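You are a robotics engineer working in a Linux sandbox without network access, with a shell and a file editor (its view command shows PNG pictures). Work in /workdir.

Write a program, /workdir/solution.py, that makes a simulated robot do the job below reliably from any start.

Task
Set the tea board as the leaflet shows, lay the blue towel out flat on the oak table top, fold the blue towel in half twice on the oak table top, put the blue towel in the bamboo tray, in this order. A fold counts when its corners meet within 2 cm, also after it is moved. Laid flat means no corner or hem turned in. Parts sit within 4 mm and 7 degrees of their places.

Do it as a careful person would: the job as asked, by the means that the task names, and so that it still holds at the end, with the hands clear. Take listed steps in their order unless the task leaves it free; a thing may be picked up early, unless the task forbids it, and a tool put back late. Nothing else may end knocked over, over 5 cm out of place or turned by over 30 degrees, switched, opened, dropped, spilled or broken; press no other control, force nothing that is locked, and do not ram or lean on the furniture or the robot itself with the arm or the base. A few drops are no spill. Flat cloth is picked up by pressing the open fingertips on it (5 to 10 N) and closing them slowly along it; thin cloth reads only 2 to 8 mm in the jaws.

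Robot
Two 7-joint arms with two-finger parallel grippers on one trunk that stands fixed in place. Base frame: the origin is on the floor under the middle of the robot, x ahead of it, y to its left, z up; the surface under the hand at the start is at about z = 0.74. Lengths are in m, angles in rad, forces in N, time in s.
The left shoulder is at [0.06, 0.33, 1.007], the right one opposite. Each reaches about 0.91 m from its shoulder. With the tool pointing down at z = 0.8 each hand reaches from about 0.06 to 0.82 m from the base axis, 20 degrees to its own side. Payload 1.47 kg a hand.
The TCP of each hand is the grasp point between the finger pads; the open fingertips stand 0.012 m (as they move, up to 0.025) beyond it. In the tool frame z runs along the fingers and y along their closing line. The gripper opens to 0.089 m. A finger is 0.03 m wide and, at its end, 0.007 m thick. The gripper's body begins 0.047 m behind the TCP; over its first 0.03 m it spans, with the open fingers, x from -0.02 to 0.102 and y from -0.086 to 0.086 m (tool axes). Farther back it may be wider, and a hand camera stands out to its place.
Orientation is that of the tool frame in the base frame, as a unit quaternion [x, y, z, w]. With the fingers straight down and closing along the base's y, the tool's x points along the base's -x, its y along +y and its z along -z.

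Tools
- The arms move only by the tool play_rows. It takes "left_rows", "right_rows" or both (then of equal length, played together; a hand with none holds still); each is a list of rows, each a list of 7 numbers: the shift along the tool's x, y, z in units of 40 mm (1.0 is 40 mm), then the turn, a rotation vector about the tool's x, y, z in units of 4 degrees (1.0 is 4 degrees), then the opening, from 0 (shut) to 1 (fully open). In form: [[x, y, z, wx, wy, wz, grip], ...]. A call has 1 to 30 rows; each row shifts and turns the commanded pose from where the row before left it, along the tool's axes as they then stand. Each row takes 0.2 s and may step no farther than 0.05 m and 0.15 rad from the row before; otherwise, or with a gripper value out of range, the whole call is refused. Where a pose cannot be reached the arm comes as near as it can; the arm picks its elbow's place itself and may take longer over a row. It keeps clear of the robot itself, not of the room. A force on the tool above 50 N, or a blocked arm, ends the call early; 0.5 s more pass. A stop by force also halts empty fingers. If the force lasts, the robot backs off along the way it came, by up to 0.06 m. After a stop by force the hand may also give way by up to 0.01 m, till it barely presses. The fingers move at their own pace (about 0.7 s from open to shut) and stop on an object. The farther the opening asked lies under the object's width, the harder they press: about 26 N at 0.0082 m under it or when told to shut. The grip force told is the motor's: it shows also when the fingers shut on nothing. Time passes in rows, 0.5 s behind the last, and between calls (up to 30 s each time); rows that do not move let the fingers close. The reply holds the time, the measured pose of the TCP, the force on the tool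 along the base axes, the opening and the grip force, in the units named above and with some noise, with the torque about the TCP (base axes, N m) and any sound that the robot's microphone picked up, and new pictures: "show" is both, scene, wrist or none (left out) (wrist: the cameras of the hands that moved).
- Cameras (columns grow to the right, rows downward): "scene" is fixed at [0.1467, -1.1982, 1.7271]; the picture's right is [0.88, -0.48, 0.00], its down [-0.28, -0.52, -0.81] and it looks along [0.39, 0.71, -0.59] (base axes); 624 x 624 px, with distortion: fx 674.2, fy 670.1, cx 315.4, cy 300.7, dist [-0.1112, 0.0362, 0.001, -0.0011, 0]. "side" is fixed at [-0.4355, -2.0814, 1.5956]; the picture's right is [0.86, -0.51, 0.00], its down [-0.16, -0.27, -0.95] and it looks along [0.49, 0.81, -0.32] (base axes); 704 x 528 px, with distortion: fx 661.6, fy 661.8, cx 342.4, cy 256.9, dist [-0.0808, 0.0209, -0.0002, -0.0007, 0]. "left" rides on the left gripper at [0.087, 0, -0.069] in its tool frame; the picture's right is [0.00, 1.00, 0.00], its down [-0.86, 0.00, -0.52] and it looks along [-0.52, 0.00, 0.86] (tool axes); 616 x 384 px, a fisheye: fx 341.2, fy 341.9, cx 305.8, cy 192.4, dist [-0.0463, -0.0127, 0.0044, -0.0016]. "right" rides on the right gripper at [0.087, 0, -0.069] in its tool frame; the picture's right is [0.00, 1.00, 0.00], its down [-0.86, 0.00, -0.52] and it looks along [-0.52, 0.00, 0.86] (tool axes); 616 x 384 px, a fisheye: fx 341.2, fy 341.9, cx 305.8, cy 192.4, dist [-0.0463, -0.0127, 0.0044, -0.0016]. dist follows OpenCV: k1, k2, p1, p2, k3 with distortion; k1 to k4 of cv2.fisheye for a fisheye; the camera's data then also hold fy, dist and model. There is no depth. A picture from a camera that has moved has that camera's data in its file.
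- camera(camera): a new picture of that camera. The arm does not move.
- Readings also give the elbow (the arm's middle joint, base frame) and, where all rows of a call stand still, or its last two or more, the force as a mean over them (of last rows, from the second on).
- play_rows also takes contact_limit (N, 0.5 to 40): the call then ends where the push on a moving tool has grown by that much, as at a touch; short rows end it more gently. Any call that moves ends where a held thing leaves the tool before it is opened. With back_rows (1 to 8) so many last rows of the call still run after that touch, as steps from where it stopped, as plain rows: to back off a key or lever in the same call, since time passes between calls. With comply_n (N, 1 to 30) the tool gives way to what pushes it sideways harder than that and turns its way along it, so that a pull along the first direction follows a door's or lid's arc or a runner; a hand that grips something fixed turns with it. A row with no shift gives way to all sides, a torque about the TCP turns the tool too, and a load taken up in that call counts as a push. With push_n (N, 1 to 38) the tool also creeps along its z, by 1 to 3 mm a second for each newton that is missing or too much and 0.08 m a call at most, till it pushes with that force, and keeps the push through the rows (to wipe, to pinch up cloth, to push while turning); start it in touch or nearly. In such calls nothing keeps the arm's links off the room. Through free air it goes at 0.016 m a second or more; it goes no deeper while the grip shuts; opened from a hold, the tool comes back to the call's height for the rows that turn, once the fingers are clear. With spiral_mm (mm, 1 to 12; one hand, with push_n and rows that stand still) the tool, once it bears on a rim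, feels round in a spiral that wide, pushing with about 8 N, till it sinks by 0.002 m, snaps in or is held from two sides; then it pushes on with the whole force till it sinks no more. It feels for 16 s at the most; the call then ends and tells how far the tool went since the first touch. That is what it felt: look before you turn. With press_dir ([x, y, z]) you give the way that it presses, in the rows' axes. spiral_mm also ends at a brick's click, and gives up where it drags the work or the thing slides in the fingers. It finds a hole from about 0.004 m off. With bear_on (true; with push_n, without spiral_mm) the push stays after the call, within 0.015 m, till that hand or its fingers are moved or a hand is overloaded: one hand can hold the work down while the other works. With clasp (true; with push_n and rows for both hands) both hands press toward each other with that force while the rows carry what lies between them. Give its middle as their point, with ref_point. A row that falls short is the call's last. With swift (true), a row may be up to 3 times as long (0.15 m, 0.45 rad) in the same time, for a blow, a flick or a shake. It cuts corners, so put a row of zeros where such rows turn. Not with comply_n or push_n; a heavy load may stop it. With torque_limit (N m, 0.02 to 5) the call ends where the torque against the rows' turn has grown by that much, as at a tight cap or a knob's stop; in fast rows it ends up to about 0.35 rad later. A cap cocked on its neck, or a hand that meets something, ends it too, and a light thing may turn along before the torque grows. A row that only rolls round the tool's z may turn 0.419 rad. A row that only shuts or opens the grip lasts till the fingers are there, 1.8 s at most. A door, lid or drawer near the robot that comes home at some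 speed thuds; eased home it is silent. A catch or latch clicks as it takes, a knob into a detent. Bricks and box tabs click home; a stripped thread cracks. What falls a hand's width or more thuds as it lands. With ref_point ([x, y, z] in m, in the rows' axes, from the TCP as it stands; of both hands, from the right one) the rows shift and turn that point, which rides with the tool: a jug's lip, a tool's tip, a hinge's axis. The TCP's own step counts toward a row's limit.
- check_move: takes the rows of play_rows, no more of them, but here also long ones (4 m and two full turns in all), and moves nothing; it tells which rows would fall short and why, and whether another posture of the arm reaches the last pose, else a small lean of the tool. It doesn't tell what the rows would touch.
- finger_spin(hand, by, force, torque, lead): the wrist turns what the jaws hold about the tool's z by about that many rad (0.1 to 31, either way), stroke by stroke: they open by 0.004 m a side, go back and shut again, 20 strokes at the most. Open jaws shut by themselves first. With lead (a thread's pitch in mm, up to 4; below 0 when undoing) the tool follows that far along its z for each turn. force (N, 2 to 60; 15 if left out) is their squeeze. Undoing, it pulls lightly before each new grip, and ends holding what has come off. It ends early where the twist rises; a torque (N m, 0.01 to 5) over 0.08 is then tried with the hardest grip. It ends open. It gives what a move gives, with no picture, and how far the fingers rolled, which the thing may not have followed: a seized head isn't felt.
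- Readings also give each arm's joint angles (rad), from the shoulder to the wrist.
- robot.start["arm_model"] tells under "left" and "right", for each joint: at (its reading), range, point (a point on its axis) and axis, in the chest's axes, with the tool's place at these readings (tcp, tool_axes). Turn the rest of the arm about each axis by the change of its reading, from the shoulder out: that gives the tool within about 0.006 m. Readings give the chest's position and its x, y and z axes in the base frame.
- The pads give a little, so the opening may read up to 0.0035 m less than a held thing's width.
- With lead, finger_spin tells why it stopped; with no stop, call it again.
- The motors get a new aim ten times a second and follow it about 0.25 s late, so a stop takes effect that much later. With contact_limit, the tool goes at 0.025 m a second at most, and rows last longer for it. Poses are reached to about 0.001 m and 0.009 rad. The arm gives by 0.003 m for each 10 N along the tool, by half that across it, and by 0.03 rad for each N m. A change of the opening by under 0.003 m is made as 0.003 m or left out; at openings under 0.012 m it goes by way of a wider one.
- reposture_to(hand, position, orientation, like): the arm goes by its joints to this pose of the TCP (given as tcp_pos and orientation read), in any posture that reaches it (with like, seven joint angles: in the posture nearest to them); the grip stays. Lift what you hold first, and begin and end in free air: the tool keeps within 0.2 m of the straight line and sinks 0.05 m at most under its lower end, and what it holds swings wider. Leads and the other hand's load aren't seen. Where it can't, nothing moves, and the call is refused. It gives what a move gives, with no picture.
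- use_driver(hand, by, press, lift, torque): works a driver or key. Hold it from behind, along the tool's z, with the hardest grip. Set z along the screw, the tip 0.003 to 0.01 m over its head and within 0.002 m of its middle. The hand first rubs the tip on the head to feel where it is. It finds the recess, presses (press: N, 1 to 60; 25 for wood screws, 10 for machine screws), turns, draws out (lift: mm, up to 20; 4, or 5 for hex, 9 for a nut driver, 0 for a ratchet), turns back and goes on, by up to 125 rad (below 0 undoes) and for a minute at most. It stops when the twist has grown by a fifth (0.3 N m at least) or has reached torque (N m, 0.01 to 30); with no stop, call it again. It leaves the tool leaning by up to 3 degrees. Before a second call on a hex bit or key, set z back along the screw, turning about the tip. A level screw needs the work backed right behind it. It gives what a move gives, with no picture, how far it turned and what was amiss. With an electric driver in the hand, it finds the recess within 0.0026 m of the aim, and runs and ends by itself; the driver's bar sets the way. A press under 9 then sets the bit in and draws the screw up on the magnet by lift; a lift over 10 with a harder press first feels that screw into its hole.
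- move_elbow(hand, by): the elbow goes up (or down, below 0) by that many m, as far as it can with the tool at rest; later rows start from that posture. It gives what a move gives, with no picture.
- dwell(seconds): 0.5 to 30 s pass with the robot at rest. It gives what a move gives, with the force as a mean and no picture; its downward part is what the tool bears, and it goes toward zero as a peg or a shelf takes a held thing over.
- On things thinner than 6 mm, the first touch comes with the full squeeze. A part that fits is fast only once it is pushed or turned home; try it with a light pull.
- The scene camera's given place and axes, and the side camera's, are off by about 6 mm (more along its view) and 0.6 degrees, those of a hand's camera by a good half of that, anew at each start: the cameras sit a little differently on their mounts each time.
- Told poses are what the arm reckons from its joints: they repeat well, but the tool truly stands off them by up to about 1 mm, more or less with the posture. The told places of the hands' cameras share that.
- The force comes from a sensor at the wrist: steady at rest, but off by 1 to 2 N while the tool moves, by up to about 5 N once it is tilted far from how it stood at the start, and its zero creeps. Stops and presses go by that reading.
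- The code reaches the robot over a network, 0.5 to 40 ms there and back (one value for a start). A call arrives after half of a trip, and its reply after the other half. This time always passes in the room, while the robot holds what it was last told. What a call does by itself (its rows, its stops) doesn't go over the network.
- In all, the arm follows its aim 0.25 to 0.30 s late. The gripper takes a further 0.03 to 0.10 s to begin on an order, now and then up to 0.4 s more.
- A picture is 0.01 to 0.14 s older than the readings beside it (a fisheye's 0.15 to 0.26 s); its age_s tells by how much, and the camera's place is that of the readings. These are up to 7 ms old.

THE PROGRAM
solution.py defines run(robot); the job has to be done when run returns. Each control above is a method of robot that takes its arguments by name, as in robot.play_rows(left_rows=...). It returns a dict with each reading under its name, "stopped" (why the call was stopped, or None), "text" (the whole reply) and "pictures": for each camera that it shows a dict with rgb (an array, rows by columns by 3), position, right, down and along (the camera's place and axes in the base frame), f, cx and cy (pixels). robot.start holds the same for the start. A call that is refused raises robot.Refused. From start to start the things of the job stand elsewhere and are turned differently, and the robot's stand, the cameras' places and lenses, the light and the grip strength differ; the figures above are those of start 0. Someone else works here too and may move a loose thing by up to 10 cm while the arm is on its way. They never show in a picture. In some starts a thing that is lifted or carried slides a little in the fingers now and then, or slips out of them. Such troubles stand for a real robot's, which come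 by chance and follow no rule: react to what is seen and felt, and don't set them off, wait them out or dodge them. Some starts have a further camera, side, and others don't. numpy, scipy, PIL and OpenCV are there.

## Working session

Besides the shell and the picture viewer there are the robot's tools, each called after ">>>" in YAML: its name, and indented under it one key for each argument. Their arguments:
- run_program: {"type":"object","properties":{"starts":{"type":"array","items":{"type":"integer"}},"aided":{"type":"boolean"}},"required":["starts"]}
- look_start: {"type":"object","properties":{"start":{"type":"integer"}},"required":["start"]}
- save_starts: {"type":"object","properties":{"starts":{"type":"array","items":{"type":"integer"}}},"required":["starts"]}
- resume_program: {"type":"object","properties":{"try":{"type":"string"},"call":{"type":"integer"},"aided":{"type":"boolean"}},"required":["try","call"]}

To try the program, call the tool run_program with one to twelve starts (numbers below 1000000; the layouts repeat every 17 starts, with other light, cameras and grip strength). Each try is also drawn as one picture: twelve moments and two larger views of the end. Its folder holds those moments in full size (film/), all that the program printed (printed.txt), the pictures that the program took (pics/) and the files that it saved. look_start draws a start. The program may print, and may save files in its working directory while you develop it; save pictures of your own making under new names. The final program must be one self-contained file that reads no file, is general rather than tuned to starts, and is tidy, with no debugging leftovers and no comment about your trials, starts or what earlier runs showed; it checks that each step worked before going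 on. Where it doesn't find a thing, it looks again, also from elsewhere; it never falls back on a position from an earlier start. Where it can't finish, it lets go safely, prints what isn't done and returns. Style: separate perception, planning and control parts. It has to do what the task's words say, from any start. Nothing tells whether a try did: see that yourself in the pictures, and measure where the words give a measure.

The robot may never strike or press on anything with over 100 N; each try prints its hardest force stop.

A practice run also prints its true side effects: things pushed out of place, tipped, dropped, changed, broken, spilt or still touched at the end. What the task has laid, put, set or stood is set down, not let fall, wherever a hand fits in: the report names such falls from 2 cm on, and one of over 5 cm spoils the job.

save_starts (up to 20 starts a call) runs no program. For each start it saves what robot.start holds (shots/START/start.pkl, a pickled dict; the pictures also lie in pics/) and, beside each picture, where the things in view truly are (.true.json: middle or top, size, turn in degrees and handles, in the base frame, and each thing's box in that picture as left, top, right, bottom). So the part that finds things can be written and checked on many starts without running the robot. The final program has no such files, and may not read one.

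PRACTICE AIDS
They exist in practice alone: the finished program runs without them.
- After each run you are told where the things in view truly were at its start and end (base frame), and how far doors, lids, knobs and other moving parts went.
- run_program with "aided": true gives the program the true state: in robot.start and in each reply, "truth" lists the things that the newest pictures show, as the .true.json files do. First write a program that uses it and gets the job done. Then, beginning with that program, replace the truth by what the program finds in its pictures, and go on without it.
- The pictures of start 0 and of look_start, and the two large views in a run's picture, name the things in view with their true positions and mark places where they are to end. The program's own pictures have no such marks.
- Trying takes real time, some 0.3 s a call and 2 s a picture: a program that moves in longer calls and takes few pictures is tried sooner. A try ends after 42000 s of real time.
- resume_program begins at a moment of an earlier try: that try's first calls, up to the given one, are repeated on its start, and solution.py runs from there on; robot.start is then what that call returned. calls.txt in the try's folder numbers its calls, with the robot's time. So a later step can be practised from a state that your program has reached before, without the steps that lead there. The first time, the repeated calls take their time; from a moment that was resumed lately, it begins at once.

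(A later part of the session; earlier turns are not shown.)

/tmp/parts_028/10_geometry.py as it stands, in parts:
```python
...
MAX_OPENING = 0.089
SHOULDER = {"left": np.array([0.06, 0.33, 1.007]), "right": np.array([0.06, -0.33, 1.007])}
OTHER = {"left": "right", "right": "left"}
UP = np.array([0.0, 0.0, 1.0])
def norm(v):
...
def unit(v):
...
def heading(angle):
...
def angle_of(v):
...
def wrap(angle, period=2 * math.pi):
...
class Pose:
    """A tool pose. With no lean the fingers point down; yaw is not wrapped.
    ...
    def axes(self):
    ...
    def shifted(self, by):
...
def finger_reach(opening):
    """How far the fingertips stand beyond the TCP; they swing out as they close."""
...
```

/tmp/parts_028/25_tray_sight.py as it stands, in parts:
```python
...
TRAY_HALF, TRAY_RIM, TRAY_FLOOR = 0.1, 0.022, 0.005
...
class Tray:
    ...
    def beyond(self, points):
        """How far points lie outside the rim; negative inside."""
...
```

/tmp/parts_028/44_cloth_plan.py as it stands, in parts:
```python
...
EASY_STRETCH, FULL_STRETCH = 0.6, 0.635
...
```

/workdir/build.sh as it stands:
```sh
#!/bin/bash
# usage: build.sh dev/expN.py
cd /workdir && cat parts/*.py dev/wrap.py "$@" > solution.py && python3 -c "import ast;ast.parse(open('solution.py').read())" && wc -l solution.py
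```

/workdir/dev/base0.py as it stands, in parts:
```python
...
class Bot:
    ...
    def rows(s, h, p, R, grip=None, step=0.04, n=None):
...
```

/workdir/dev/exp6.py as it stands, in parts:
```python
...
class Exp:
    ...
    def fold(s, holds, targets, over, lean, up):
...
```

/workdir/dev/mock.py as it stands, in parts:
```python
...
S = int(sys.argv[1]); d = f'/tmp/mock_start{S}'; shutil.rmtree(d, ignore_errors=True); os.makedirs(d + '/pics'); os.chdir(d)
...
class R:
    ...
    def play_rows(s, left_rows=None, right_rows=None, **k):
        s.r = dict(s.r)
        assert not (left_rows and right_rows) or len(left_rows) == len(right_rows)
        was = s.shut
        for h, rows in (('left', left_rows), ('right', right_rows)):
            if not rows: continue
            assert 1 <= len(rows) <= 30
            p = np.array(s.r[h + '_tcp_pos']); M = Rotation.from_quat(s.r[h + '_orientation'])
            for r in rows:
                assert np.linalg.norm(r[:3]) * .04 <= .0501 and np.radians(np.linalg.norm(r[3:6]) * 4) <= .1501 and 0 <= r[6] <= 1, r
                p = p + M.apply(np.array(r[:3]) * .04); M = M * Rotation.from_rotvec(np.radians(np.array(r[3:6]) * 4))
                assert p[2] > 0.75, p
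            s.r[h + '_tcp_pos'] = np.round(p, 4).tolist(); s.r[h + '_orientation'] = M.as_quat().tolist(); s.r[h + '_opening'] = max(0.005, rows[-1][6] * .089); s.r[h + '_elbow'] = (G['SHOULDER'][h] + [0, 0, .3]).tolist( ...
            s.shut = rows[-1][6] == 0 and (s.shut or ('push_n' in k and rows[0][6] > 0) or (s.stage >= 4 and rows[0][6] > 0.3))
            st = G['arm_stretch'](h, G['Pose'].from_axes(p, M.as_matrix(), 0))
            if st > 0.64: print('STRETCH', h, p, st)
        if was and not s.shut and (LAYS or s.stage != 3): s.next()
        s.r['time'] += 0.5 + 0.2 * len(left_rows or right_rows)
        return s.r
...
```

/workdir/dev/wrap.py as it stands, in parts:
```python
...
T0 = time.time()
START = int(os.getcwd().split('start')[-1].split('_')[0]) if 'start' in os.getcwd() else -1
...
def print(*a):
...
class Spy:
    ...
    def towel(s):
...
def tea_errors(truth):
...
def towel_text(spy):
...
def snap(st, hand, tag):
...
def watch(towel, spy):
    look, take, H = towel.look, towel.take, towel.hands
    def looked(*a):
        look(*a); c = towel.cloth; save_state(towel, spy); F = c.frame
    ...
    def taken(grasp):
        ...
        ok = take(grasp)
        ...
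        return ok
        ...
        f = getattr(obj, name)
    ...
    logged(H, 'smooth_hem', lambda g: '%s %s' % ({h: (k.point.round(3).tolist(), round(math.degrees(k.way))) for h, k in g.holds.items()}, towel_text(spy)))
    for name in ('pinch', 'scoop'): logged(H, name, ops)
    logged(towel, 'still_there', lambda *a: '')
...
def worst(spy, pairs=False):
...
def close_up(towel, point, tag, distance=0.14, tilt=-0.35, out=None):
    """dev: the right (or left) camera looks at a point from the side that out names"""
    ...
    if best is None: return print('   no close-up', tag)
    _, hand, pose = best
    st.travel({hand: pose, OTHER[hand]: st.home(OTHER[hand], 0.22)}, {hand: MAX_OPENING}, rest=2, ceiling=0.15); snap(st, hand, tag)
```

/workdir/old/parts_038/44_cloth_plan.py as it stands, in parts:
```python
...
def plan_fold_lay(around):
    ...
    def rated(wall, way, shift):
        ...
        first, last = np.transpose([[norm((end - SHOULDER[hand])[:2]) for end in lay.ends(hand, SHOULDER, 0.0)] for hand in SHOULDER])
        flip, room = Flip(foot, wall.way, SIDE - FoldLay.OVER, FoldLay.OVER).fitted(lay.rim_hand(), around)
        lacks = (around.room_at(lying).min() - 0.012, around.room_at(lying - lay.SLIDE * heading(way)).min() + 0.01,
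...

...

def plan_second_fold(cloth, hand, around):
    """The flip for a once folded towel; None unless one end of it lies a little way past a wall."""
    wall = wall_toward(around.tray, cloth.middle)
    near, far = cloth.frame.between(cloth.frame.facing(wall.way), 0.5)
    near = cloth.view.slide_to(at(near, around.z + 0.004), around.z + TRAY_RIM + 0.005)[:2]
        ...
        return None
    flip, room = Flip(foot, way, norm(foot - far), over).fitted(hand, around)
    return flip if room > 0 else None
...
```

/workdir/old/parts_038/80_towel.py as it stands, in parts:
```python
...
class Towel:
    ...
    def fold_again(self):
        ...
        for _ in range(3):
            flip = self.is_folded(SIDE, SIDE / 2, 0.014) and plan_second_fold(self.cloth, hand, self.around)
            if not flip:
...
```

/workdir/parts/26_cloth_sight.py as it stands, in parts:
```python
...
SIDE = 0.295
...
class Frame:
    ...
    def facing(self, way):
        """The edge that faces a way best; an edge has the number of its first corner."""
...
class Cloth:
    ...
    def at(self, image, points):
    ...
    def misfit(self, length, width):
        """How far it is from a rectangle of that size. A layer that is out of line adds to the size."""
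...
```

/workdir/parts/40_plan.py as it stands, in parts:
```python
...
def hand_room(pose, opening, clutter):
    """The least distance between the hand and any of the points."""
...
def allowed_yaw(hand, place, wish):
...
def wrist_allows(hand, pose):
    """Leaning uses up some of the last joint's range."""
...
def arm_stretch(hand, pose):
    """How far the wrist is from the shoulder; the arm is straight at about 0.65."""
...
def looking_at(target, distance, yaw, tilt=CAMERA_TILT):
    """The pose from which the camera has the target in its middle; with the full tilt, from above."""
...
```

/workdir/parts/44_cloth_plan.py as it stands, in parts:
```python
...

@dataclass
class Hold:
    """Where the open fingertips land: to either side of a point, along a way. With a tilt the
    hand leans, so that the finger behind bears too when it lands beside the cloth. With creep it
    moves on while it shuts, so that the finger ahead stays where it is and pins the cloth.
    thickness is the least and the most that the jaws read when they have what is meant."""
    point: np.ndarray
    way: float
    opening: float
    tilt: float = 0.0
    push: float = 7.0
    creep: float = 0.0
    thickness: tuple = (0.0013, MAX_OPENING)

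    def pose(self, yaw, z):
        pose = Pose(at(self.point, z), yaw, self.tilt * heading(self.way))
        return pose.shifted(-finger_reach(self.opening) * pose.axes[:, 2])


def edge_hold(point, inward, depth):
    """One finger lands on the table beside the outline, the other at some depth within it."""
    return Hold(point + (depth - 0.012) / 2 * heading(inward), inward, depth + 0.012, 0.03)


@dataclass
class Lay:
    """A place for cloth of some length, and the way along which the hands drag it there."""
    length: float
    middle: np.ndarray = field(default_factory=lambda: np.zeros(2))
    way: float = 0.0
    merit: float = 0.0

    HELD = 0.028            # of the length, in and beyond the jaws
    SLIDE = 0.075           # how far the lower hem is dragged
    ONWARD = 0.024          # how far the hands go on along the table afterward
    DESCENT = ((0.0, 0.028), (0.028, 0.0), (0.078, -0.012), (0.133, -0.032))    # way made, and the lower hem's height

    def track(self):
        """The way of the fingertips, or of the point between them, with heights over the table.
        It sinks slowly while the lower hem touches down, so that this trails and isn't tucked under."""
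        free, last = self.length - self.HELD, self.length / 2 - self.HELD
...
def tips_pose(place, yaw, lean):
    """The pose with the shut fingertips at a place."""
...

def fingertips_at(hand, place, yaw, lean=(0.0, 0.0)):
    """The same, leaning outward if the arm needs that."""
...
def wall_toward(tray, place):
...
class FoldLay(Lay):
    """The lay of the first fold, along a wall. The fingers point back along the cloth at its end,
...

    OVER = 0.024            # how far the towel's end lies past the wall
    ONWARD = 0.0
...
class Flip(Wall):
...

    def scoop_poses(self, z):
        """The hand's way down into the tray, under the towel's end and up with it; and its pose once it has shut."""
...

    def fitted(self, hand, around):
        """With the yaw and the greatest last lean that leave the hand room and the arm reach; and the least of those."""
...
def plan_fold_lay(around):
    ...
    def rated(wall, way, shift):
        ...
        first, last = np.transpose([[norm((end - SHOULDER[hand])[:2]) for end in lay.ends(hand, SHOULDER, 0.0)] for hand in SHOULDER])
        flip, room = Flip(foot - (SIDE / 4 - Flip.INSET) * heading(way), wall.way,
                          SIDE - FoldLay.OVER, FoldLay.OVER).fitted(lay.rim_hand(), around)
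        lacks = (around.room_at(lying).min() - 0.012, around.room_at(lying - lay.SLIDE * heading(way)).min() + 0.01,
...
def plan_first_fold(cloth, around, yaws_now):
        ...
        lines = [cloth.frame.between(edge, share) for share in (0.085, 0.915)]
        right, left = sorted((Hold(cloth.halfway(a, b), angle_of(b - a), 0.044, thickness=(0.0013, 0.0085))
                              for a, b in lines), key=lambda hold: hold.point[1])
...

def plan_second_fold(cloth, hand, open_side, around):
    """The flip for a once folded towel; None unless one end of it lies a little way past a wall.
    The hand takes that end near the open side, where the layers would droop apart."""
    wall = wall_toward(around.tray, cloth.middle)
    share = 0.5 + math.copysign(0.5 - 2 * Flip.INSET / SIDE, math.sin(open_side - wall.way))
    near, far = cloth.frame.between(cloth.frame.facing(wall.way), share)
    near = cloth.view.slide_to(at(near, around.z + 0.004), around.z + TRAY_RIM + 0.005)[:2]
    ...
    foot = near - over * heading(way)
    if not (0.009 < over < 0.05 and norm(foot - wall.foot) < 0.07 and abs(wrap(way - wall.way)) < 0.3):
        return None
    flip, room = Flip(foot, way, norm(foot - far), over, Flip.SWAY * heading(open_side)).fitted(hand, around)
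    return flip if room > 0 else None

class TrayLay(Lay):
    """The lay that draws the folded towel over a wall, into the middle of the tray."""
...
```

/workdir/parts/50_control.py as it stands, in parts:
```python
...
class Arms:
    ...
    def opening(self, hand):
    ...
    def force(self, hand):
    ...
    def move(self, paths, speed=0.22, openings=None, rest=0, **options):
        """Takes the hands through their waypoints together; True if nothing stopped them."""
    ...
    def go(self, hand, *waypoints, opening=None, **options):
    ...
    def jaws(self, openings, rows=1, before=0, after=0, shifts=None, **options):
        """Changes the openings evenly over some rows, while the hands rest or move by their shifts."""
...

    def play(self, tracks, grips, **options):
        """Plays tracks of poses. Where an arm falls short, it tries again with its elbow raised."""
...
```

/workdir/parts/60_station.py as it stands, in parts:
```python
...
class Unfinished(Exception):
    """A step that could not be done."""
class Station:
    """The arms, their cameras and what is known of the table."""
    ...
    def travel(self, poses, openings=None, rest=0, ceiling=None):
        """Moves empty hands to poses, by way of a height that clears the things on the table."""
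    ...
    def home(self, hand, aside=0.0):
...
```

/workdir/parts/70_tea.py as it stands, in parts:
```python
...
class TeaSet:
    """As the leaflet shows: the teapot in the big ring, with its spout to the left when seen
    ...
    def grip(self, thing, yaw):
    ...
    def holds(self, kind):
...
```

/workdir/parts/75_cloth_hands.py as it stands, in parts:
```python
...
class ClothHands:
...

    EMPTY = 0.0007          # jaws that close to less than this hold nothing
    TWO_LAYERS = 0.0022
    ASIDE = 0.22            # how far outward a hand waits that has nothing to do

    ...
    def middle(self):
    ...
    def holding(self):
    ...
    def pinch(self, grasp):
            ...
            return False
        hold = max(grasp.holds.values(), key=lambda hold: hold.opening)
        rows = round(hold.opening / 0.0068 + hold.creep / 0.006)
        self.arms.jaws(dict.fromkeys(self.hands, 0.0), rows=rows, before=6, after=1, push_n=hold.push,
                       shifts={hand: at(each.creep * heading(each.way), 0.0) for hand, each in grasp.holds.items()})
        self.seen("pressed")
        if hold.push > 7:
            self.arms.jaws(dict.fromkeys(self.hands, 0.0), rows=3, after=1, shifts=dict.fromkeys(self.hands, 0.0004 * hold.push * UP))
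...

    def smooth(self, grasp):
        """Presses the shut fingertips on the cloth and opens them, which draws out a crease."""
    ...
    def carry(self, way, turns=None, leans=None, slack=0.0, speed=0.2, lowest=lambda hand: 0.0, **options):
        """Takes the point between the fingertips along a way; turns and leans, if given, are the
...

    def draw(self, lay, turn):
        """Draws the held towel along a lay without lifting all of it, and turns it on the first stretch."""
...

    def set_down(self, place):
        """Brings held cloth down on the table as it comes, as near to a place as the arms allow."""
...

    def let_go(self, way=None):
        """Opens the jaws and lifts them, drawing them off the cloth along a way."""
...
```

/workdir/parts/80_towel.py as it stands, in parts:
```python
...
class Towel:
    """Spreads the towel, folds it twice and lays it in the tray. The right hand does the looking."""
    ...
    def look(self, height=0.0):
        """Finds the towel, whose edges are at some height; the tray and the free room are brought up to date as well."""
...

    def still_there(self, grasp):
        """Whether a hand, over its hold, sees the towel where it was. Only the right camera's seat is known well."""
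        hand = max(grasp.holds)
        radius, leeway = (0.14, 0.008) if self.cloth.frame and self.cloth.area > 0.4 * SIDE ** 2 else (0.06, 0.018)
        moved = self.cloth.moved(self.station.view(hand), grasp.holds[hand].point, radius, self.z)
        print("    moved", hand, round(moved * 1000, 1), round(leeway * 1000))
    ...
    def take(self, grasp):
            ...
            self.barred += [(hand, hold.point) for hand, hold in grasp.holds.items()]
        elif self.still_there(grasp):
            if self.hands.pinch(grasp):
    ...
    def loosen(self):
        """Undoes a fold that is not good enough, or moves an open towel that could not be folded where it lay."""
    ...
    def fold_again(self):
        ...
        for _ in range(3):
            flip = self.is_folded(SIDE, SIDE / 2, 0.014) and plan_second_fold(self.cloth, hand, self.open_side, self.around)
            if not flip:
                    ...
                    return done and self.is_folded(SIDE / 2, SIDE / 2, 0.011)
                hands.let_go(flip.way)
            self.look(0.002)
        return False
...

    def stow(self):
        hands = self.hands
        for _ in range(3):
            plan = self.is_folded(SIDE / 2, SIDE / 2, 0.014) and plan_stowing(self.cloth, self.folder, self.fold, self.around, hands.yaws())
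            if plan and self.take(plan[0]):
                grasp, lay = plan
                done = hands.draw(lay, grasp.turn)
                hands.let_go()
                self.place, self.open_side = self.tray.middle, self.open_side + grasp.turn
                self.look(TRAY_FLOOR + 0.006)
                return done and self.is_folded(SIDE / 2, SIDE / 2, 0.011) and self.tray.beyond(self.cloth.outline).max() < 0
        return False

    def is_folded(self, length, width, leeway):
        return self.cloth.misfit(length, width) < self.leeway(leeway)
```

```bash
cd /workdir; python3 - <<'EOF'
import re
def sub(path, old, new):
    s = open(path).read(); assert s.count(old) == 1, (path, old, s.count(old)); open(path, 'w').write(s.replace(old, new))
def between(path, a, b, new):
    s = open(path).read(); i = s.index(a); j = s.index(b, i) if b else len(s); open(path, 'w').write(s[:i] + new + s[j:])
P = 'parts/44_cloth_plan.py'
sub(P, '''    hand leans, so that the finger behind bears too when it lands beside the cloth. With creep it
    moves on while it shuts, so that the finger ahead stays where it is and pins the cloth.
    thickness is the least and the most that the jaws read when they have what is meant."""''',
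'''    hand leans, so that the finger behind bears too when it lands beside the cloth.
    thickest is the most that the jaws read when they have what is meant."""''')
sub(P, '''    push: float = 7.0
    creep: float = 0.0
    thickness: tuple = (0.0013, MAX_OPENING)
''', '''    thickest: float = MAX_OPENING
''')
sub(P, '''def fingertips_at(hand''', '''def lower_finger_at(place, yaw, way, lean, opening):
    """The pose of a hand that leans back against a way, with its lower fingertip's inner edge at a place."""
    pose = Pose(place, yaw, -lean * heading(way))
    across = at(-heading(way) * math.cos(lean), math.sin(lean))
    return pose.shifted(opening / 2 * across - finger_reach(opening) * pose.axes[:, 2])


def fingertips_at(hand''')
sub(P, "OVER = 0.024 ", "OVER = 0.027 ")
between(P, "@dataclass\nclass Flip", "    def fitted", '''@dataclass
class Flip(Wall):
    """The second fold. The once folded towel lies along the way, from far before the wall to over past it."""
    far: float
    over: float
    yaw: float = 0.0
    last_lean: float = 0.7

    LEAN, OPENING = 0.7, 0.06           # of the hand as it scoops
    OVERSHOOT = 0.008                   # the upper half falls short by some of this when it is let go, and when it is moved
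    ARC = ((0.234, 0.065), (0.197, 0.1), (0.145, 0.115), (0.088, 0.105), (0.036, 0.07), (0.007, 0.037), (0.0, 0.019))
    LEANS = (-0.7, -0.6, -0.45, -0.2, 0.15, 0.5, 0.7)

    def scoop_poses(self, z):
        """The hand's way down into the tray, under the towel's end and up with it; and its pose once it has shut."""
        def pose(tip, opening):
            return lower_finger_at(tip + z * UP, self.yaw, self.way, self.LEAN, opening)

        tips = self.places((self.over + 0.042, 0.07), (self.over + 0.029, 0.022), (self.over + 0.027, 0.0105),
                           (0.012, 0.0105), (0.0075, 0.016), (0.007, 0.029))
        return [pose(tip, self.OPENING) for tip in tips], pose(tips[-1], 0.004)

    def arc(self):
        """The fingertips' way over to the far end, and the hand's leans on it. The hand turns late:
        the cloth, bent round the fingertips, is stiffer, and its corners do not droop."""
        end = self.over - 0.007 - self.far - self.OVERSHOOT
        return (self.places(*[(end + short, height) for short, height in self.ARC]),
                [min(lean, self.last_lean) * heading(self.way) for lean in self.LEANS])

''')
sub(P, '''Flip(foot - (SIDE / 4 - Flip.INSET) * heading(way), wall.way,
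                          SIDE - FoldLay.OVER, FoldLay.OVER).fitted''', '''Flip(foot, wall.way, SIDE - FoldLay.OVER, FoldLay.OVER).fitted''')
sub(P, "0.044, thickness=(0.0013, 0.0085))", "0.044, thickest=0.004)")
sub(P, '''def plan_second_fold(cloth, hand, open_side, around):
    """The flip for a once folded towel; None unless one end of it lies a little way past a wall.
    The hand takes that end near the open side, where the layers would droop apart."""''',
'''def plan_second_fold(cloth, hand, around):
    """The flip for a once folded towel; None unless one end of it lies a little way past a wall."""''')
sub(P, '''    share = 0.5 + math.copysign(0.5 - 2 * Flip.INSET / SIDE, math.sin(open_side - wall.way))
    near, far = cloth.frame.between(cloth.frame.facing(wall.way), share)''', '''    near, far = cloth.frame.between(cloth.frame.facing(wall.way), 0.5)''')
sub(P, "over, Flip.SWAY * heading(open_side)).fitted", "over).fitted")
sub(P, "0.009 < over < 0.05 and", "0.011 < over < 0.055 and")
between(P, "class TrayLay(Lay)", None, '''@dataclass
class Stowing:
    """The folded towel's way into the tray. A leaning hand takes it by its nose, the second fold,
    which stands a little off the table, and draws it over a wall."""
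    nose: np.ndarray
    way: float              # that the nose faces
    wall: Wall
    yaw: float

    LEAN, OPENING = 0.55, 0.04

    def pose(self, opening, z):
        """The hand as it shuts: its lower finger slides along the table and under the nose."""
        before = np.interp(opening, (0.008, self.OPENING), (-0.014, 0.012))
        tip = at(self.nose + before * heading(self.way), z + 0.007 * math.sin(self.LEAN))
        return lower_finger_at(tip, self.yaw, self.way, self.LEAN, max(opening, 0.005))

    def turn(self):
        return wrap(self.wall.way - self.way)

    def poses(self, z):
        """The hand's way with the towel."""
        end = TRAY_HALF + SIDE / 4 - 0.009
        places = self.wall.places((-0.04, 0.04), (0.02, 0.046), (end - 0.025, 0.044), (end, TRAY_FLOOR + 0.014))
        return [tips_pose(at(self.nose - 0.002 * heading(self.way), z + 0.018), self.yaw, -self.LEAN * heading(self.way))] + [
            tips_pose(place + z * UP, self.yaw + self.turn(), -lean * heading(self.wall.way))
            for place, lean in zip(places, (0.7, 0.7, 0.6, 0.45))]


def plan_stowing(cloth, hand, fold, around):
    """The stowing of a towel whose second fold faces about that way; None if the hand cannot do it."""
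    def room(stowing):
        first = stowing.pose(stowing.OPENING, around.z)
        poses = [first] + stowing.poses(around.z)
        if not all(wrist_allows(hand, pose) for pose in poses):
            return -1.0
        return min(hand_room(first, stowing.OPENING, around.clutter), *(FULL_STRETCH - arm_stretch(hand, pose) for pose in poses))

    nose, tail = cloth.frame.between(cloth.frame.facing(fold), 0.5)
    way, wall = angle_of(nose - tail), wall_toward(around.tray, cloth.middle)
    best = max((Stowing(nose, way, wall, yaw) for yaw in wrap(way + math.pi / 2, math.pi) + math.pi * np.arange(-2, 3)), key=room)
    return best if room(best) > 0 else None
''')

P = 'parts/50_control.py'
sub(P, '''    def play(self, tracks''', '''    def glide(self, hand, poses, openings):
        """Goes through poses that are a row apart, with an opening for each."""
        grips = [float(width / MAX_OPENING) for width in openings]
        self.grip[hand] = grips[-1]
        return self.play({hand: [self.pose(hand), *poses]}, {hand: grips})

    def play(self, tracks''')

P = 'parts/75_cloth_hands.py'
sub(P, '''    EMPTY = 0.0007          # jaws that close to less than this hold nothing
    TWO_LAYERS = 0.0022
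''', '''    EMPTY = 0.0007          # jaws that close to less than this hold nothing
    ONE_LAYER, TWO_LAYERS, FOUR_LAYERS = 0.0013, 0.0022, 0.003          # the least that they read
''')
between(P, "        hold = max(grasp.holds.values()", "    def scoop", '''        hold = max(grasp.holds.values(), key=lambda hold: hold.opening)
        self.arms.jaws(dict.fromkeys(self.hands, 0.0), rows=round(hold.opening / 0.0068), before=6, after=1, push_n=7)
        return all(self.ONE_LAYER < self.arms.opening(hand) < hold.thickest and self.tips(hand)[2] < self.z + 0.018
                   for hand in self.hands)

''')
sub(P, '''    def smooth(self, grasp):''', '''    def nip(self, hand, stowing):
        """Feels for the table with the lower finger, and slides that under the nose while the jaws shut."""
        self.hands = [hand]
        first = stowing.pose(stowing.OPENING, self.z)
        if not self.arms.go(hand, first.shifted(0.008 * UP), speed=0.08):
            return False
        self.arms.go(hand, first.shifted(-0.003 * UP), speed=0.01, contact_limit=2.5)
        z = self.z + np.clip(self.arms.pose(hand).p[2] - first.p[2], -0.002, 0.0015) + 0.0006
        openings = [*np.linspace(stowing.OPENING, 0.0, 10), 0.0, 0.0]
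        return (self.arms.glide(hand, [stowing.pose(opening, z) for opening in openings], openings)
                and self.arms.opening(hand) > self.FOUR_LAYERS)

    def smooth(self, grasp):''')
between(P, "    def draw(self", "    def set_down", '''    def draw(self, stowing):
        return self.arms.go(self.hands[0], *stowing.poses(self.z), speed=0.08, rest=1) and self.holding() == self.hands

''')
between(P, "    def let_go(self", None, '''    def let_go(self, way=None, back=0.03):
        """Opens the jaws and lifts them, drawing them some way back off the cloth."""
        away = np.zeros(2) if way is None else back * heading(way)
        self.arms.jaws(dict.fromkeys(self.hands, 0.05 if way is None else 0.01 + 0.6 * back), rows=2)
        poses = {hand: self.arms.pose(hand) for hand in self.hands}
        self.arms.move({hand: [fingertips_at(hand, self.tips(hand) + by, pose.yaw, pose.lean)
                               for by in (at(away, 0.02), at(1.15 * away, 0.07))]
                        for hand, pose in poses.items()}, speed=0.1)
        self.hands = []
''')

P = 'parts/80_towel.py'
sub(P, '''    def still_there(self, grasp):
        """Whether a hand, over its hold, sees the towel where it was. Only the right camera's seat is known well."""
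        hand = max(grasp.holds)
''', '''    def still_there(self, hand, point):
        """Whether a hand, over a point, sees the towel where it was. Only the right camera's seat is known well."""
''')
sub(P, "grasp.holds[hand].point, radius", "point, radius")
sub(P, "elif self.still_there(grasp):", "elif self.still_there(max(grasp.holds), grasp.holds[max(grasp.holds)].point):")
sub(P, "plan_second_fold(self.cloth, hand, self.open_side, self.around)", "plan_second_fold(self.cloth, hand, self.around)")
sub(P, '''                hands.let_go(flip.way)
''', '''                if hands.holding():
                    hands.carry([hands.middle() + at(0.018 * heading(flip.way), 0.0)], leans=[self.arms.pose(hand).lean], speed=0.05)
                hands.let_go(flip.way)
''')
between(P, "    def stow(self)", "    def is_folded", '''    def stow(self):
        hands, hand = self.hands, self.folder
        for _ in range(3):
            stowing = self.is_folded(SIDE / 2, SIDE / 2, 0.014) and plan_stowing(self.cloth, hand, self.fold, self.around)
            if not stowing:
                return False
            over = {hand: stowing.pose(stowing.OPENING, self.z).shifted(0.06 * UP), OTHER[hand]: self.station.home(OTHER[hand], hands.ASIDE)}
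            if self.station.travel(over, {hand: stowing.OPENING}, rest=1, ceiling=0.15) and self.still_there(hand, stowing.nose):
                if hands.nip(hand, stowing):
                    done = hands.draw(stowing)
                    hands.let_go(stowing.wall.way, 0.012)
                    self.place, self.open_side = self.tray.middle, self.open_side + stowing.turn()
                    self.look(TRAY_FLOOR + 0.006)
                    return done and self.is_folded(SIDE / 2, SIDE / 2, 0.011) and self.tray.beyond(self.cloth.outline).max() < 0
                hands.let_go(stowing.way)
            self.look(0.006)
        return False

''')
sub('dev/wrap.py', "for name in ('pinch', 'scoop'): logged", "for name in ('pinch', 'scoop', 'nip'): logged")
EOF
grep -n "nose\|cloth.frame.between" runs/043*/log.txt | head; grep -n "PINCHED\|touch\|force\|HUNG\|LAID\|STOWED\|SNAP" runs/043*/log.txt | cut -c1-260
```

```text
3:nose [0.3996 0.1359] [0.3257 0.1372] [0.4736 0.1346]
4:   SNAP nose pics/320_right.png 0.0889 open 0.26 top 0.757  d01 12 d12 4 d23 12 d30 5 d02 10 d13 14 [[0.327, -0.011, 0.752], [0.326, -0.006, 0.741], [0.326, -0.01, 0.742], [0.331, -0.014, 0.752]]
4:   SNAP nose pics/320_right.png 0.0889 open 0.26 top 0.757  d01 12 d12 4 d23 12 d30 5 d02 10 d13 14 [[0.327, -0.011, 0.752], [0.326, -0.006, 0.741], [0.326, -0.01, 0.742], [0.331, -0.014, 0.752]]
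5:touch -0.0006026388061439736 [-1.3  0.4  1.5]
6:force [-1.6 -0.2  3.4]
7:   SNAP pinched pics/325_left.png 0.0038 open 0.25 top 0.757  d01 11 d12 4 d23 12 d30 5 d02 9 d13 15 [[0.327, -0.013, 0.751], [0.326, -0.008, 0.741], [0.326, -0.012, 0.742], [0.33, -0.017, 0.752]]
8:PINCHED 14.8
9:   SNAP hung pics/327_left.png 0.0038 open 0.23 top 0.786  d01 10 d12 4 d23 12 d30 7 d02 8 d13 15 [[0.31, 0.095, 0.75], [0.31, 0.099, 0.741], [0.31, 0.095, 0.742], [0.314, 0.09, 0.752]]
10:HUNG 14.8
11:   SNAP laid pics/329_left.png 0.0038 open 0.25 top 0.766  d01 13 d12 4 d23 12 d30 7 d02 11 d13 13 [[0.308, 0.297, 0.758], [0.311, 0.295, 0.746], [0.309, 0.292, 0.748], [0.313, 0.292, 0.759]]
12:LAID 13.5
13:   SNAP released pics/333_left.png 0.0301 open 0.27 top 0.761  d01 13 d12 4 d23 12 d30 7 d02 11 d13 14 [[0.308, 0.313, 0.758], [0.311, 0.311, 0.746], [0.31, 0.308, 0.748], [0.313, 0.309, 0.76]]
14:STOWED 14.3
```

```bash
cd /workdir; sed -i 's/end = TRAY_HALF + SIDE \/ 4 - 0.009/end = TRAY_HALF + SIDE \/ 4 - 0.012/' parts/44_cloth_plan.py
python3 - <<'EOF'
s = open('dev/wrap.py').read()
s = s.replace("    _, hand, pose = best\n", "    _, hand, pose = best\n    if best[0] > 0.25: print('   close-up compromise', tag, hand, round(best[0], 2))\n")
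open('dev/wrap.py', 'w').write(s)
s = open('dev/mock.py').read()
s = s.replace("max(0.005, rows[-1][6] * .089)", "max(0.0035, rows[-1][6] * .089)")
s = s.replace("assert p[2] > 0.75, p", "assert p[2] > 0.745, p")
open('dev/mock.py', 'w').write(s)
EOF
cat > dev/exp34.py <<'EOF'
BUDGET = 5300
ARC = Flip.ARC
VARIANTS = [(ARC, (-0.7, -0.6, -0.45, -0.2, 0.15, 0.5, 0.7)), (ARC + ARC[-1:], (-0.7, -0.7, -0.6, -0.45, -0.2, 0.1, 0.1, 0.7))]
def probes(towel, spy, c, d):
    st, A, z, hand = towel.station, towel.arms, towel.z, 'right'
    yaws = [y for y in angle_of(d) + math.pi / 2 + math.pi * np.arange(-3, 3) if allowed_yaw(hand, at(c, z), y) == y]
    yaw = min(yaws, key=lambda y: abs(y - A.pose(hand).yaw))
    pose = lambda s, h: tips_pose(at(c + s * d, z + h), yaw, (0.0, 0.0))
    if hand_room(pose(-0.02, 0), 0.0, towel.around.clutter) < 0.003 or arm_stretch(hand, pose(0.05, 0)) > 0.63: return print('   no probe')
    st.travel({hand: pose(-0.02, 0.05), 'left': st.home('left', 0.22)}, {hand: 0.0}, rest=1, ceiling=0.15)
    out = []; last = -0.02
    for s in (-0.02, 0.005, 0.022, 0.055):
        A.go(hand, pose(last, 0.035), pose(s, 0.035), pose(s, 0.011), speed=0.08, opening=0.0); last = s
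        A.jaws({hand: 0.0}, rows=9, push_n=5)
        out.append('%.2f/%.1f/%s' % (1000 * (towel.hands.tips(hand)[2] - z), A.force(hand)[2], (1000 * A.pose(hand).lean).round().astype(int).tolist()))
        if s == 0.022: print('   pressed', towel_text(spy))
    A.go(hand, pose(last, 0.05), speed=0.08)
    print('PROBE', c.round(4).tolist(), round(angle_of(d), 3), ' '.join(out), 'D', worst(spy), towel_text(spy))
def run(robot):
    spy = Spy(robot); st = Station(spy); spy.station = st
    tea = TeaSet(st); mock = 'mock' in os.getcwd()
    try:
        if mock: MOCK_TEA(tea)
        else: tea.run()
        print('RESULT', tea_errors(spy.truth), 'real', time.time() - T0)
        spy.cloth = True
        towel = Towel(st, tea); H = towel.hands; S = {'n': 0}
        def turn_over(flip):
            poses = [tips_pose(place + H.z * UP, flip.yaw, lean) for place, lean in zip(*flip.arc())]
            ok = H.arms.go(H.hands[0], *poses[:5], speed=0.1); print('    arc5', H.middle().round(3), towel_text(spy))
            ok = ok and H.arms.go(H.hands[0], *poses[5:-1], speed=0.1); print('    arc6', H.middle().round(3), towel_text(spy))
            return ok and H.arms.go(H.hands[0], poses[-1], speed=0.1, rest=1) and H.holding() == H.hands
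        H.turn_over = turn_over
        watch(towel, spy)
        look, lay_anew = towel.look, towel.lay_anew
        def limited(*a):
            if time.time() - T0 > BUDGET + 900 * (towel.stage in ('1', '2', '3')): raise Unfinished('time')
            return look(*a)
        towel.look = limited
        def anew(*a):
            S['n'] += 1; print('LAY', S['n'], 'v'); return lay_anew(*a)
        towel.lay_anew = anew
        H.seen = lambda tag: print('    ' + tag, {h: towel.arms.opening(h) for h in H.hands}, towel_text(spy))
        def after(name, tag):
            f = getattr(H, name)
            def g(*a, **kw):
                r = f(*a, **kw)
                if towel.stage in ('1', '2', '3'): [snap(st, h, towel.stage + tag) for h in H.hands]
                return r
            setattr(H, name, g)
        towel.stage = ''
        for name in ('pinch', 'hang', 'lay_down', 'scoop', 'turn_over', 'nip', 'draw'): after(name, name)
        def step(name, stage, tag, size):
            f = getattr(towel, name)
            def g():
                if stage == '1':
                    print('SPREAD call', spy.n, towel_text(spy))
                if stage == '2':
                    S['k'] = S.get('k', START // 17 + START) + 1; Flip.ARC, Flip.LEANS = VARIANTS[S['k'] % 2]; print('VARIANT', S['k'] % 2)
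                towel.stage = stage; ok = f(); towel.stage = ''
                print(tag, ok, worst(spy, stage == '1'), 'call', spy.n, 'misfit %.1f' % (1000 * towel.cloth.misfit(size, SIDE / 2)), towel_text(spy))
                t, cloth = spy.towel(), towel.cloth
                if stage != '1' and t and cloth.area < 0.4 * SIDE ** 2 and cloth.frame and worst(spy) < 50:
                    C = np.median(np.array(t['own_corners'])[:, :2], 0); e = cloth.frame.corners; i = np.argmin(np.linalg.norm(e - C, axis=1)); c = e[i]
                    sides = [unit(e[i - 1] - c), unit(e[(i + 1) % 4] - c)]; d = unit(sum(sides)); out = angle_of(-d)
                    print('CORNER', stage, c.round(4).tolist(), round(angle_of(d), 3), 'expected', round(wrap(towel.open_side - out), 2), e.round(4).tolist())
                    close_up(towel, c + 0.025 * d, stage + 'top', 0.17, 0.5, out)
                    close_up(towel, c, stage + 'corner', 0.13, -0.45 if stage == '2' else -0.3, out)
                    if stage == '2':
                        for k, side in enumerate(sides):
                            close_up(towel, c + 0.04 * side, stage + ('tail' if abs(side[0]) > 0.7 else 'side'), 0.15, -0.4, angle_of(-sides[1 - k]))
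                        probes(towel, spy, c, d)
                    close_up(towel, c, stage + 'back', 0.17, -0.15, out + math.pi)
                    if stage == '2': towel.look(0.006)
                return ok or (stage == '2' and 0 < worst(spy) < 30) or (stage == '1' and 0 < worst(spy, True) < 15)
            setattr(towel, name, g)
        step('fold_once', '1', 'FOLD1', SIDE); step('fold_again', '2', 'FOLD2', SIDE / 2); step('stow', '3', 'STOWED', SIDE / 2)
        while True:
            towel.run(); print('DONE real', time.time() - T0)
            if mock or time.time() - T0 > BUDGET - 1200: break
            towel.loosen()
    except Exception as e:
        print(traceback.format_exc() if not isinstance(e, Unfinished) else ''); print('FAILED', repr(e))
    print('real', time.time() - T0)
EOF
./build.sh dev/exp34.py; ls shots | head -30 | tr '\n' ' '; for s in 2 4 0 1; do echo == $s; STAGE=3 timeout 280 python3 dev/mock.py $s 2>&1 | cut -c1-170 | tail -42 | grep -v "SNAP\|LOOK"; done
```

```text
2634 solution.py
0 1 10 11 12 13 14 15 16 2 3 4 5 6 7 8 9 == 2
FOLD1 True 0.0 call 23 misfit 4.5
VARIANT 1
    come_to_scoop True Flip(foot=array([0.3515, 0.2075]), way=1.5821591747217125, far=0.26601758881009635, over=np.float64(0.013277509283323032), yaw=np.float64(3.1529555
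    scoop True {'left': 0.0035} call 29
    arc5 [ 0.354 -0.024  0.81 ]
    arc6 [ 0.355 -0.06   0.759]
    turn_over True
FOLD2 True 0.0 call 38 misfit 3.5
CORNER 2 [0.282, -0.0604] 0.785 expected 0.01 [[0.282, 0.0846], [0.282, -0.0604], [0.426, -0.0604], [0.426, 0.0841]]
   close-up compromise 2top left 0.35
   close-up compromise 2corner left 0.3
   close-up compromise 2side left 0.71
   close-up compromise 2tail left 0.32
   pressed
PROBE [0.282, -0.0604] 0.785 11.00/0.0/[0, 0] 11.00/0.0/[0, 0] 11.00/0.0/[0, 0] 11.00/0.0/[0, 0] D 0.0
    moved left 2.0 18
    still_there True
    nip True {'left': 0.0035} call 65
    draw True
STOWED True 0.0 call 72 misfit 5.0
CORNER 3 [0.258, 0.2365] 0.785 expected 0.01 [[0.258, 0.379], [0.258, 0.2365], [0.4005, 0.2365], [0.4005, 0.379]]
   close-up compromise 3top right 0.84
DONE real 5.178496837615967
real 5.178549766540527

== 4
FOLD1 True 0.0 call 21 misfit 4.0
VARIANT 1
    come_to_scoop True Flip(foot=array([0.4016, 0.2575]), way=1.580509266927651, far=0.26601419656056785, over=np.float64(0.013513703125518849), yaw=np.float64(3.15130559
    scoop True {'left': 0.0035} call 27
    arc5 [0.404 0.026 0.81 ]
    arc6 [ 0.404 -0.01   0.759]
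    turn_over True
FOLD2 True 0.0 call 36 misfit 3.6
CORNER 2 [0.3318, -0.0104] 0.785 expected 0.0 [[0.3318, 0.1335], [0.3318, -0.0104], [0.4765, -0.0104], [0.4757, 0.1339]]
   close-up compromise 2top left 0.35
   close-up compromise 2corner left 0.3
   pressed
PROBE [0.3318, -0.0104] 0.785 11.00/0.0/[0, 0] 11.00/0.0/[0, 0] 11.00/0.0/[0, 0] 11.00/0.0/[0, 0] D 0.0
    moved left 2.0 18
    still_there True
    nip True {'left': 0.0035} call 64
    draw True
STOWED True 0.0 call 71 misfit 5.2
CORNER 3 [0.3061, 0.2864] 0.775 expected 0.02 [[0.3083, 0.4291], [0.3061, 0.2864], [0.4504, 0.2856], [0.4505, 0.4289]]
   close-up compromise 3top left 0.35
   close-up compromise 3back right 0.88
DONE real 5.719093561172485
real 5.719142436981201

== 0
FOLD1 True 0.0 call 23 misfit 4.0
VARIANT 1
    come_to_scoop True Flip(foot=array([0.5009, 0.1575]), way=1.583112489860812, far=0.2660201630034491, over=np.float64(0.014344869365307983), yaw=np.float64(3.153908816
    scoop True {'left': 0.0035} call 29
    arc5 [ 0.504 -0.073  0.81 ]
    arc6 [ 0.504 -0.109  0.759]
    turn_over True
FOLD2 True 0.0 call 38 misfit 3.5
CORNER 2 [0.432, -0.1102] 0.785 expected 0.01 [[0.432, 0.0354], [0.432, -0.1102], [0.576, -0.1102], [0.576, 0.0341]]
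   close-up compromise 2top left 0.35
   close-up compromise 2corner left 0.3
   close-up compromise 2side left 0.32
   pressed
PROBE [0.432, -0.1102] 0.785 11.00/0.0/[0, 0] 11.00/0.0/[0, 0] 11.00/0.0/[0, 0] 11.00/0.0/[0, 0] D 0.0
    moved left 2.0 18
    still_there True
    nip True {'left': 0.0035} call 65
    draw True
STOWED True 0.0 call 72 misfit 5.3
CORNER 3 [0.407, 0.1865] 0.781 expected 0.01 [[0.4082, 0.3296], [0.407, 0.1865], [0.5505, 0.1865], [0.5503, 0.3288]]
   close-up compromise 3top left 0.35
   close-up compromise 3corner right 0.45
DONE real 5.044165134429932
real 5.044190406799316

== 1
    lay_down True
FOLD1 True 0.0 call 23 misfit 4.0
VARIANT 0
    come_to_scoop True Flip(foot=array([0.4511, 0.2075]), way=1.5832985642378572, far=0.2660207893891458, over=np.float64(0.013897601017190887), yaw=np.float64(3.15409489
    scoop True {'left': 0.0035} call 29
    arc5 [ 0.454 -0.024  0.81 ]
    arc6 [ 0.454 -0.053  0.777]
    turn_over True
FOLD2 True 0.0 call 38 misfit 3.6
CORNER 2 [0.3822, -0.06] 0.785 expected 0.01 [[0.3822, 0.0839], [0.3822, -0.06], [0.5262, -0.06], [0.5262, 0.0848]]
   close-up compromise 2top left 0.35
   close-up compromise 2corner left 0.3
   pressed
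PROBE [0.3822, -0.06] 0.785 11.00/0.0/[0, 0] 11.00/0.0/[0, 0] 11.00/0.0/[0, 0] 11.00/0.0/[0, 0] D 0.0
    moved left 2.0 18
    still_there True
    nip True {'left': 0.0035} call 66
    draw True
STOWED True 0.0 call 73 misfit 5.0
CORNER 3 [0.3566, 0.2365] 0.786 expected 0.01 [[0.3565, 0.379], [0.3566, 0.2365], [0.5005, 0.2365], [0.5005, 0.379]]
   close-up compromise 3top left 0.35
DONE real 5.0981810092926025
real 5.09823751449585
```

```bash
cd /workdir; python3 - <<'EOF'
s = open('dev/exp34.py').read()
s = s.replace("""close_up(towel, c + 0.025 * d, stage + 'top', 0.17, 0.5, out)
""", """m = c + 0.03 * d; st.travel({'right': looking_at(at(m, st.z), 0.2, angle_of(m - SHOULDER['right'][:2]) - math.pi, 0.6)}, rest=2); snap(st, 'right', stage + 'top')
""")
open('dev/exp34.py', 'w').write(s)
EOF
./build.sh dev/exp34.py; for s in 3 13; do echo == $s; STAGE=3 timeout 280 python3 dev/mock.py $s 2>&1 | cut -c1-170 | grep  "STRETCH\|Error\|FOLD\|STOW\|DONE\|FAIL"; done; timeout 250 python3 dev/mock.py 5 q | cut -c1-150 | tail; cp -r parts old/parts_045
```

```text
2634 solution.py
== 3
FOLD1 True 0.0 call 21 misfit 4.0
FOLD2 True 0.0 call 36 misfit 3.2
STOWED True 0.0 call 71 misfit 5.0
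DONE real 5.368738412857056
== 13
FOLD1 True 0.0 call 23 misfit 4.0
FOLD2 True 0.0 call 38 misfit 3.5
STOWED True 0.0 call 73 misfit 5.2
DONE real 5.150357961654663
    hang True lay [0.35  0.065] way 75 merit -0.021 lean 0.00
    hang True lay [0.47  0.115] way -10 merit -0.057 lean 0.00
    hang True lay [0.4  0.11] way 180 merit -0.021 lean 0.00
    hang True lay [0.375 0.187] way 0 merit 0.015 lean 0.29
FOLD1 True 0.0 call 72 misfit 4.4
FOLD2 True 0.0 call 87 misfit 3.7
STOWED True 0.0 call 122 misfit 5.3
```

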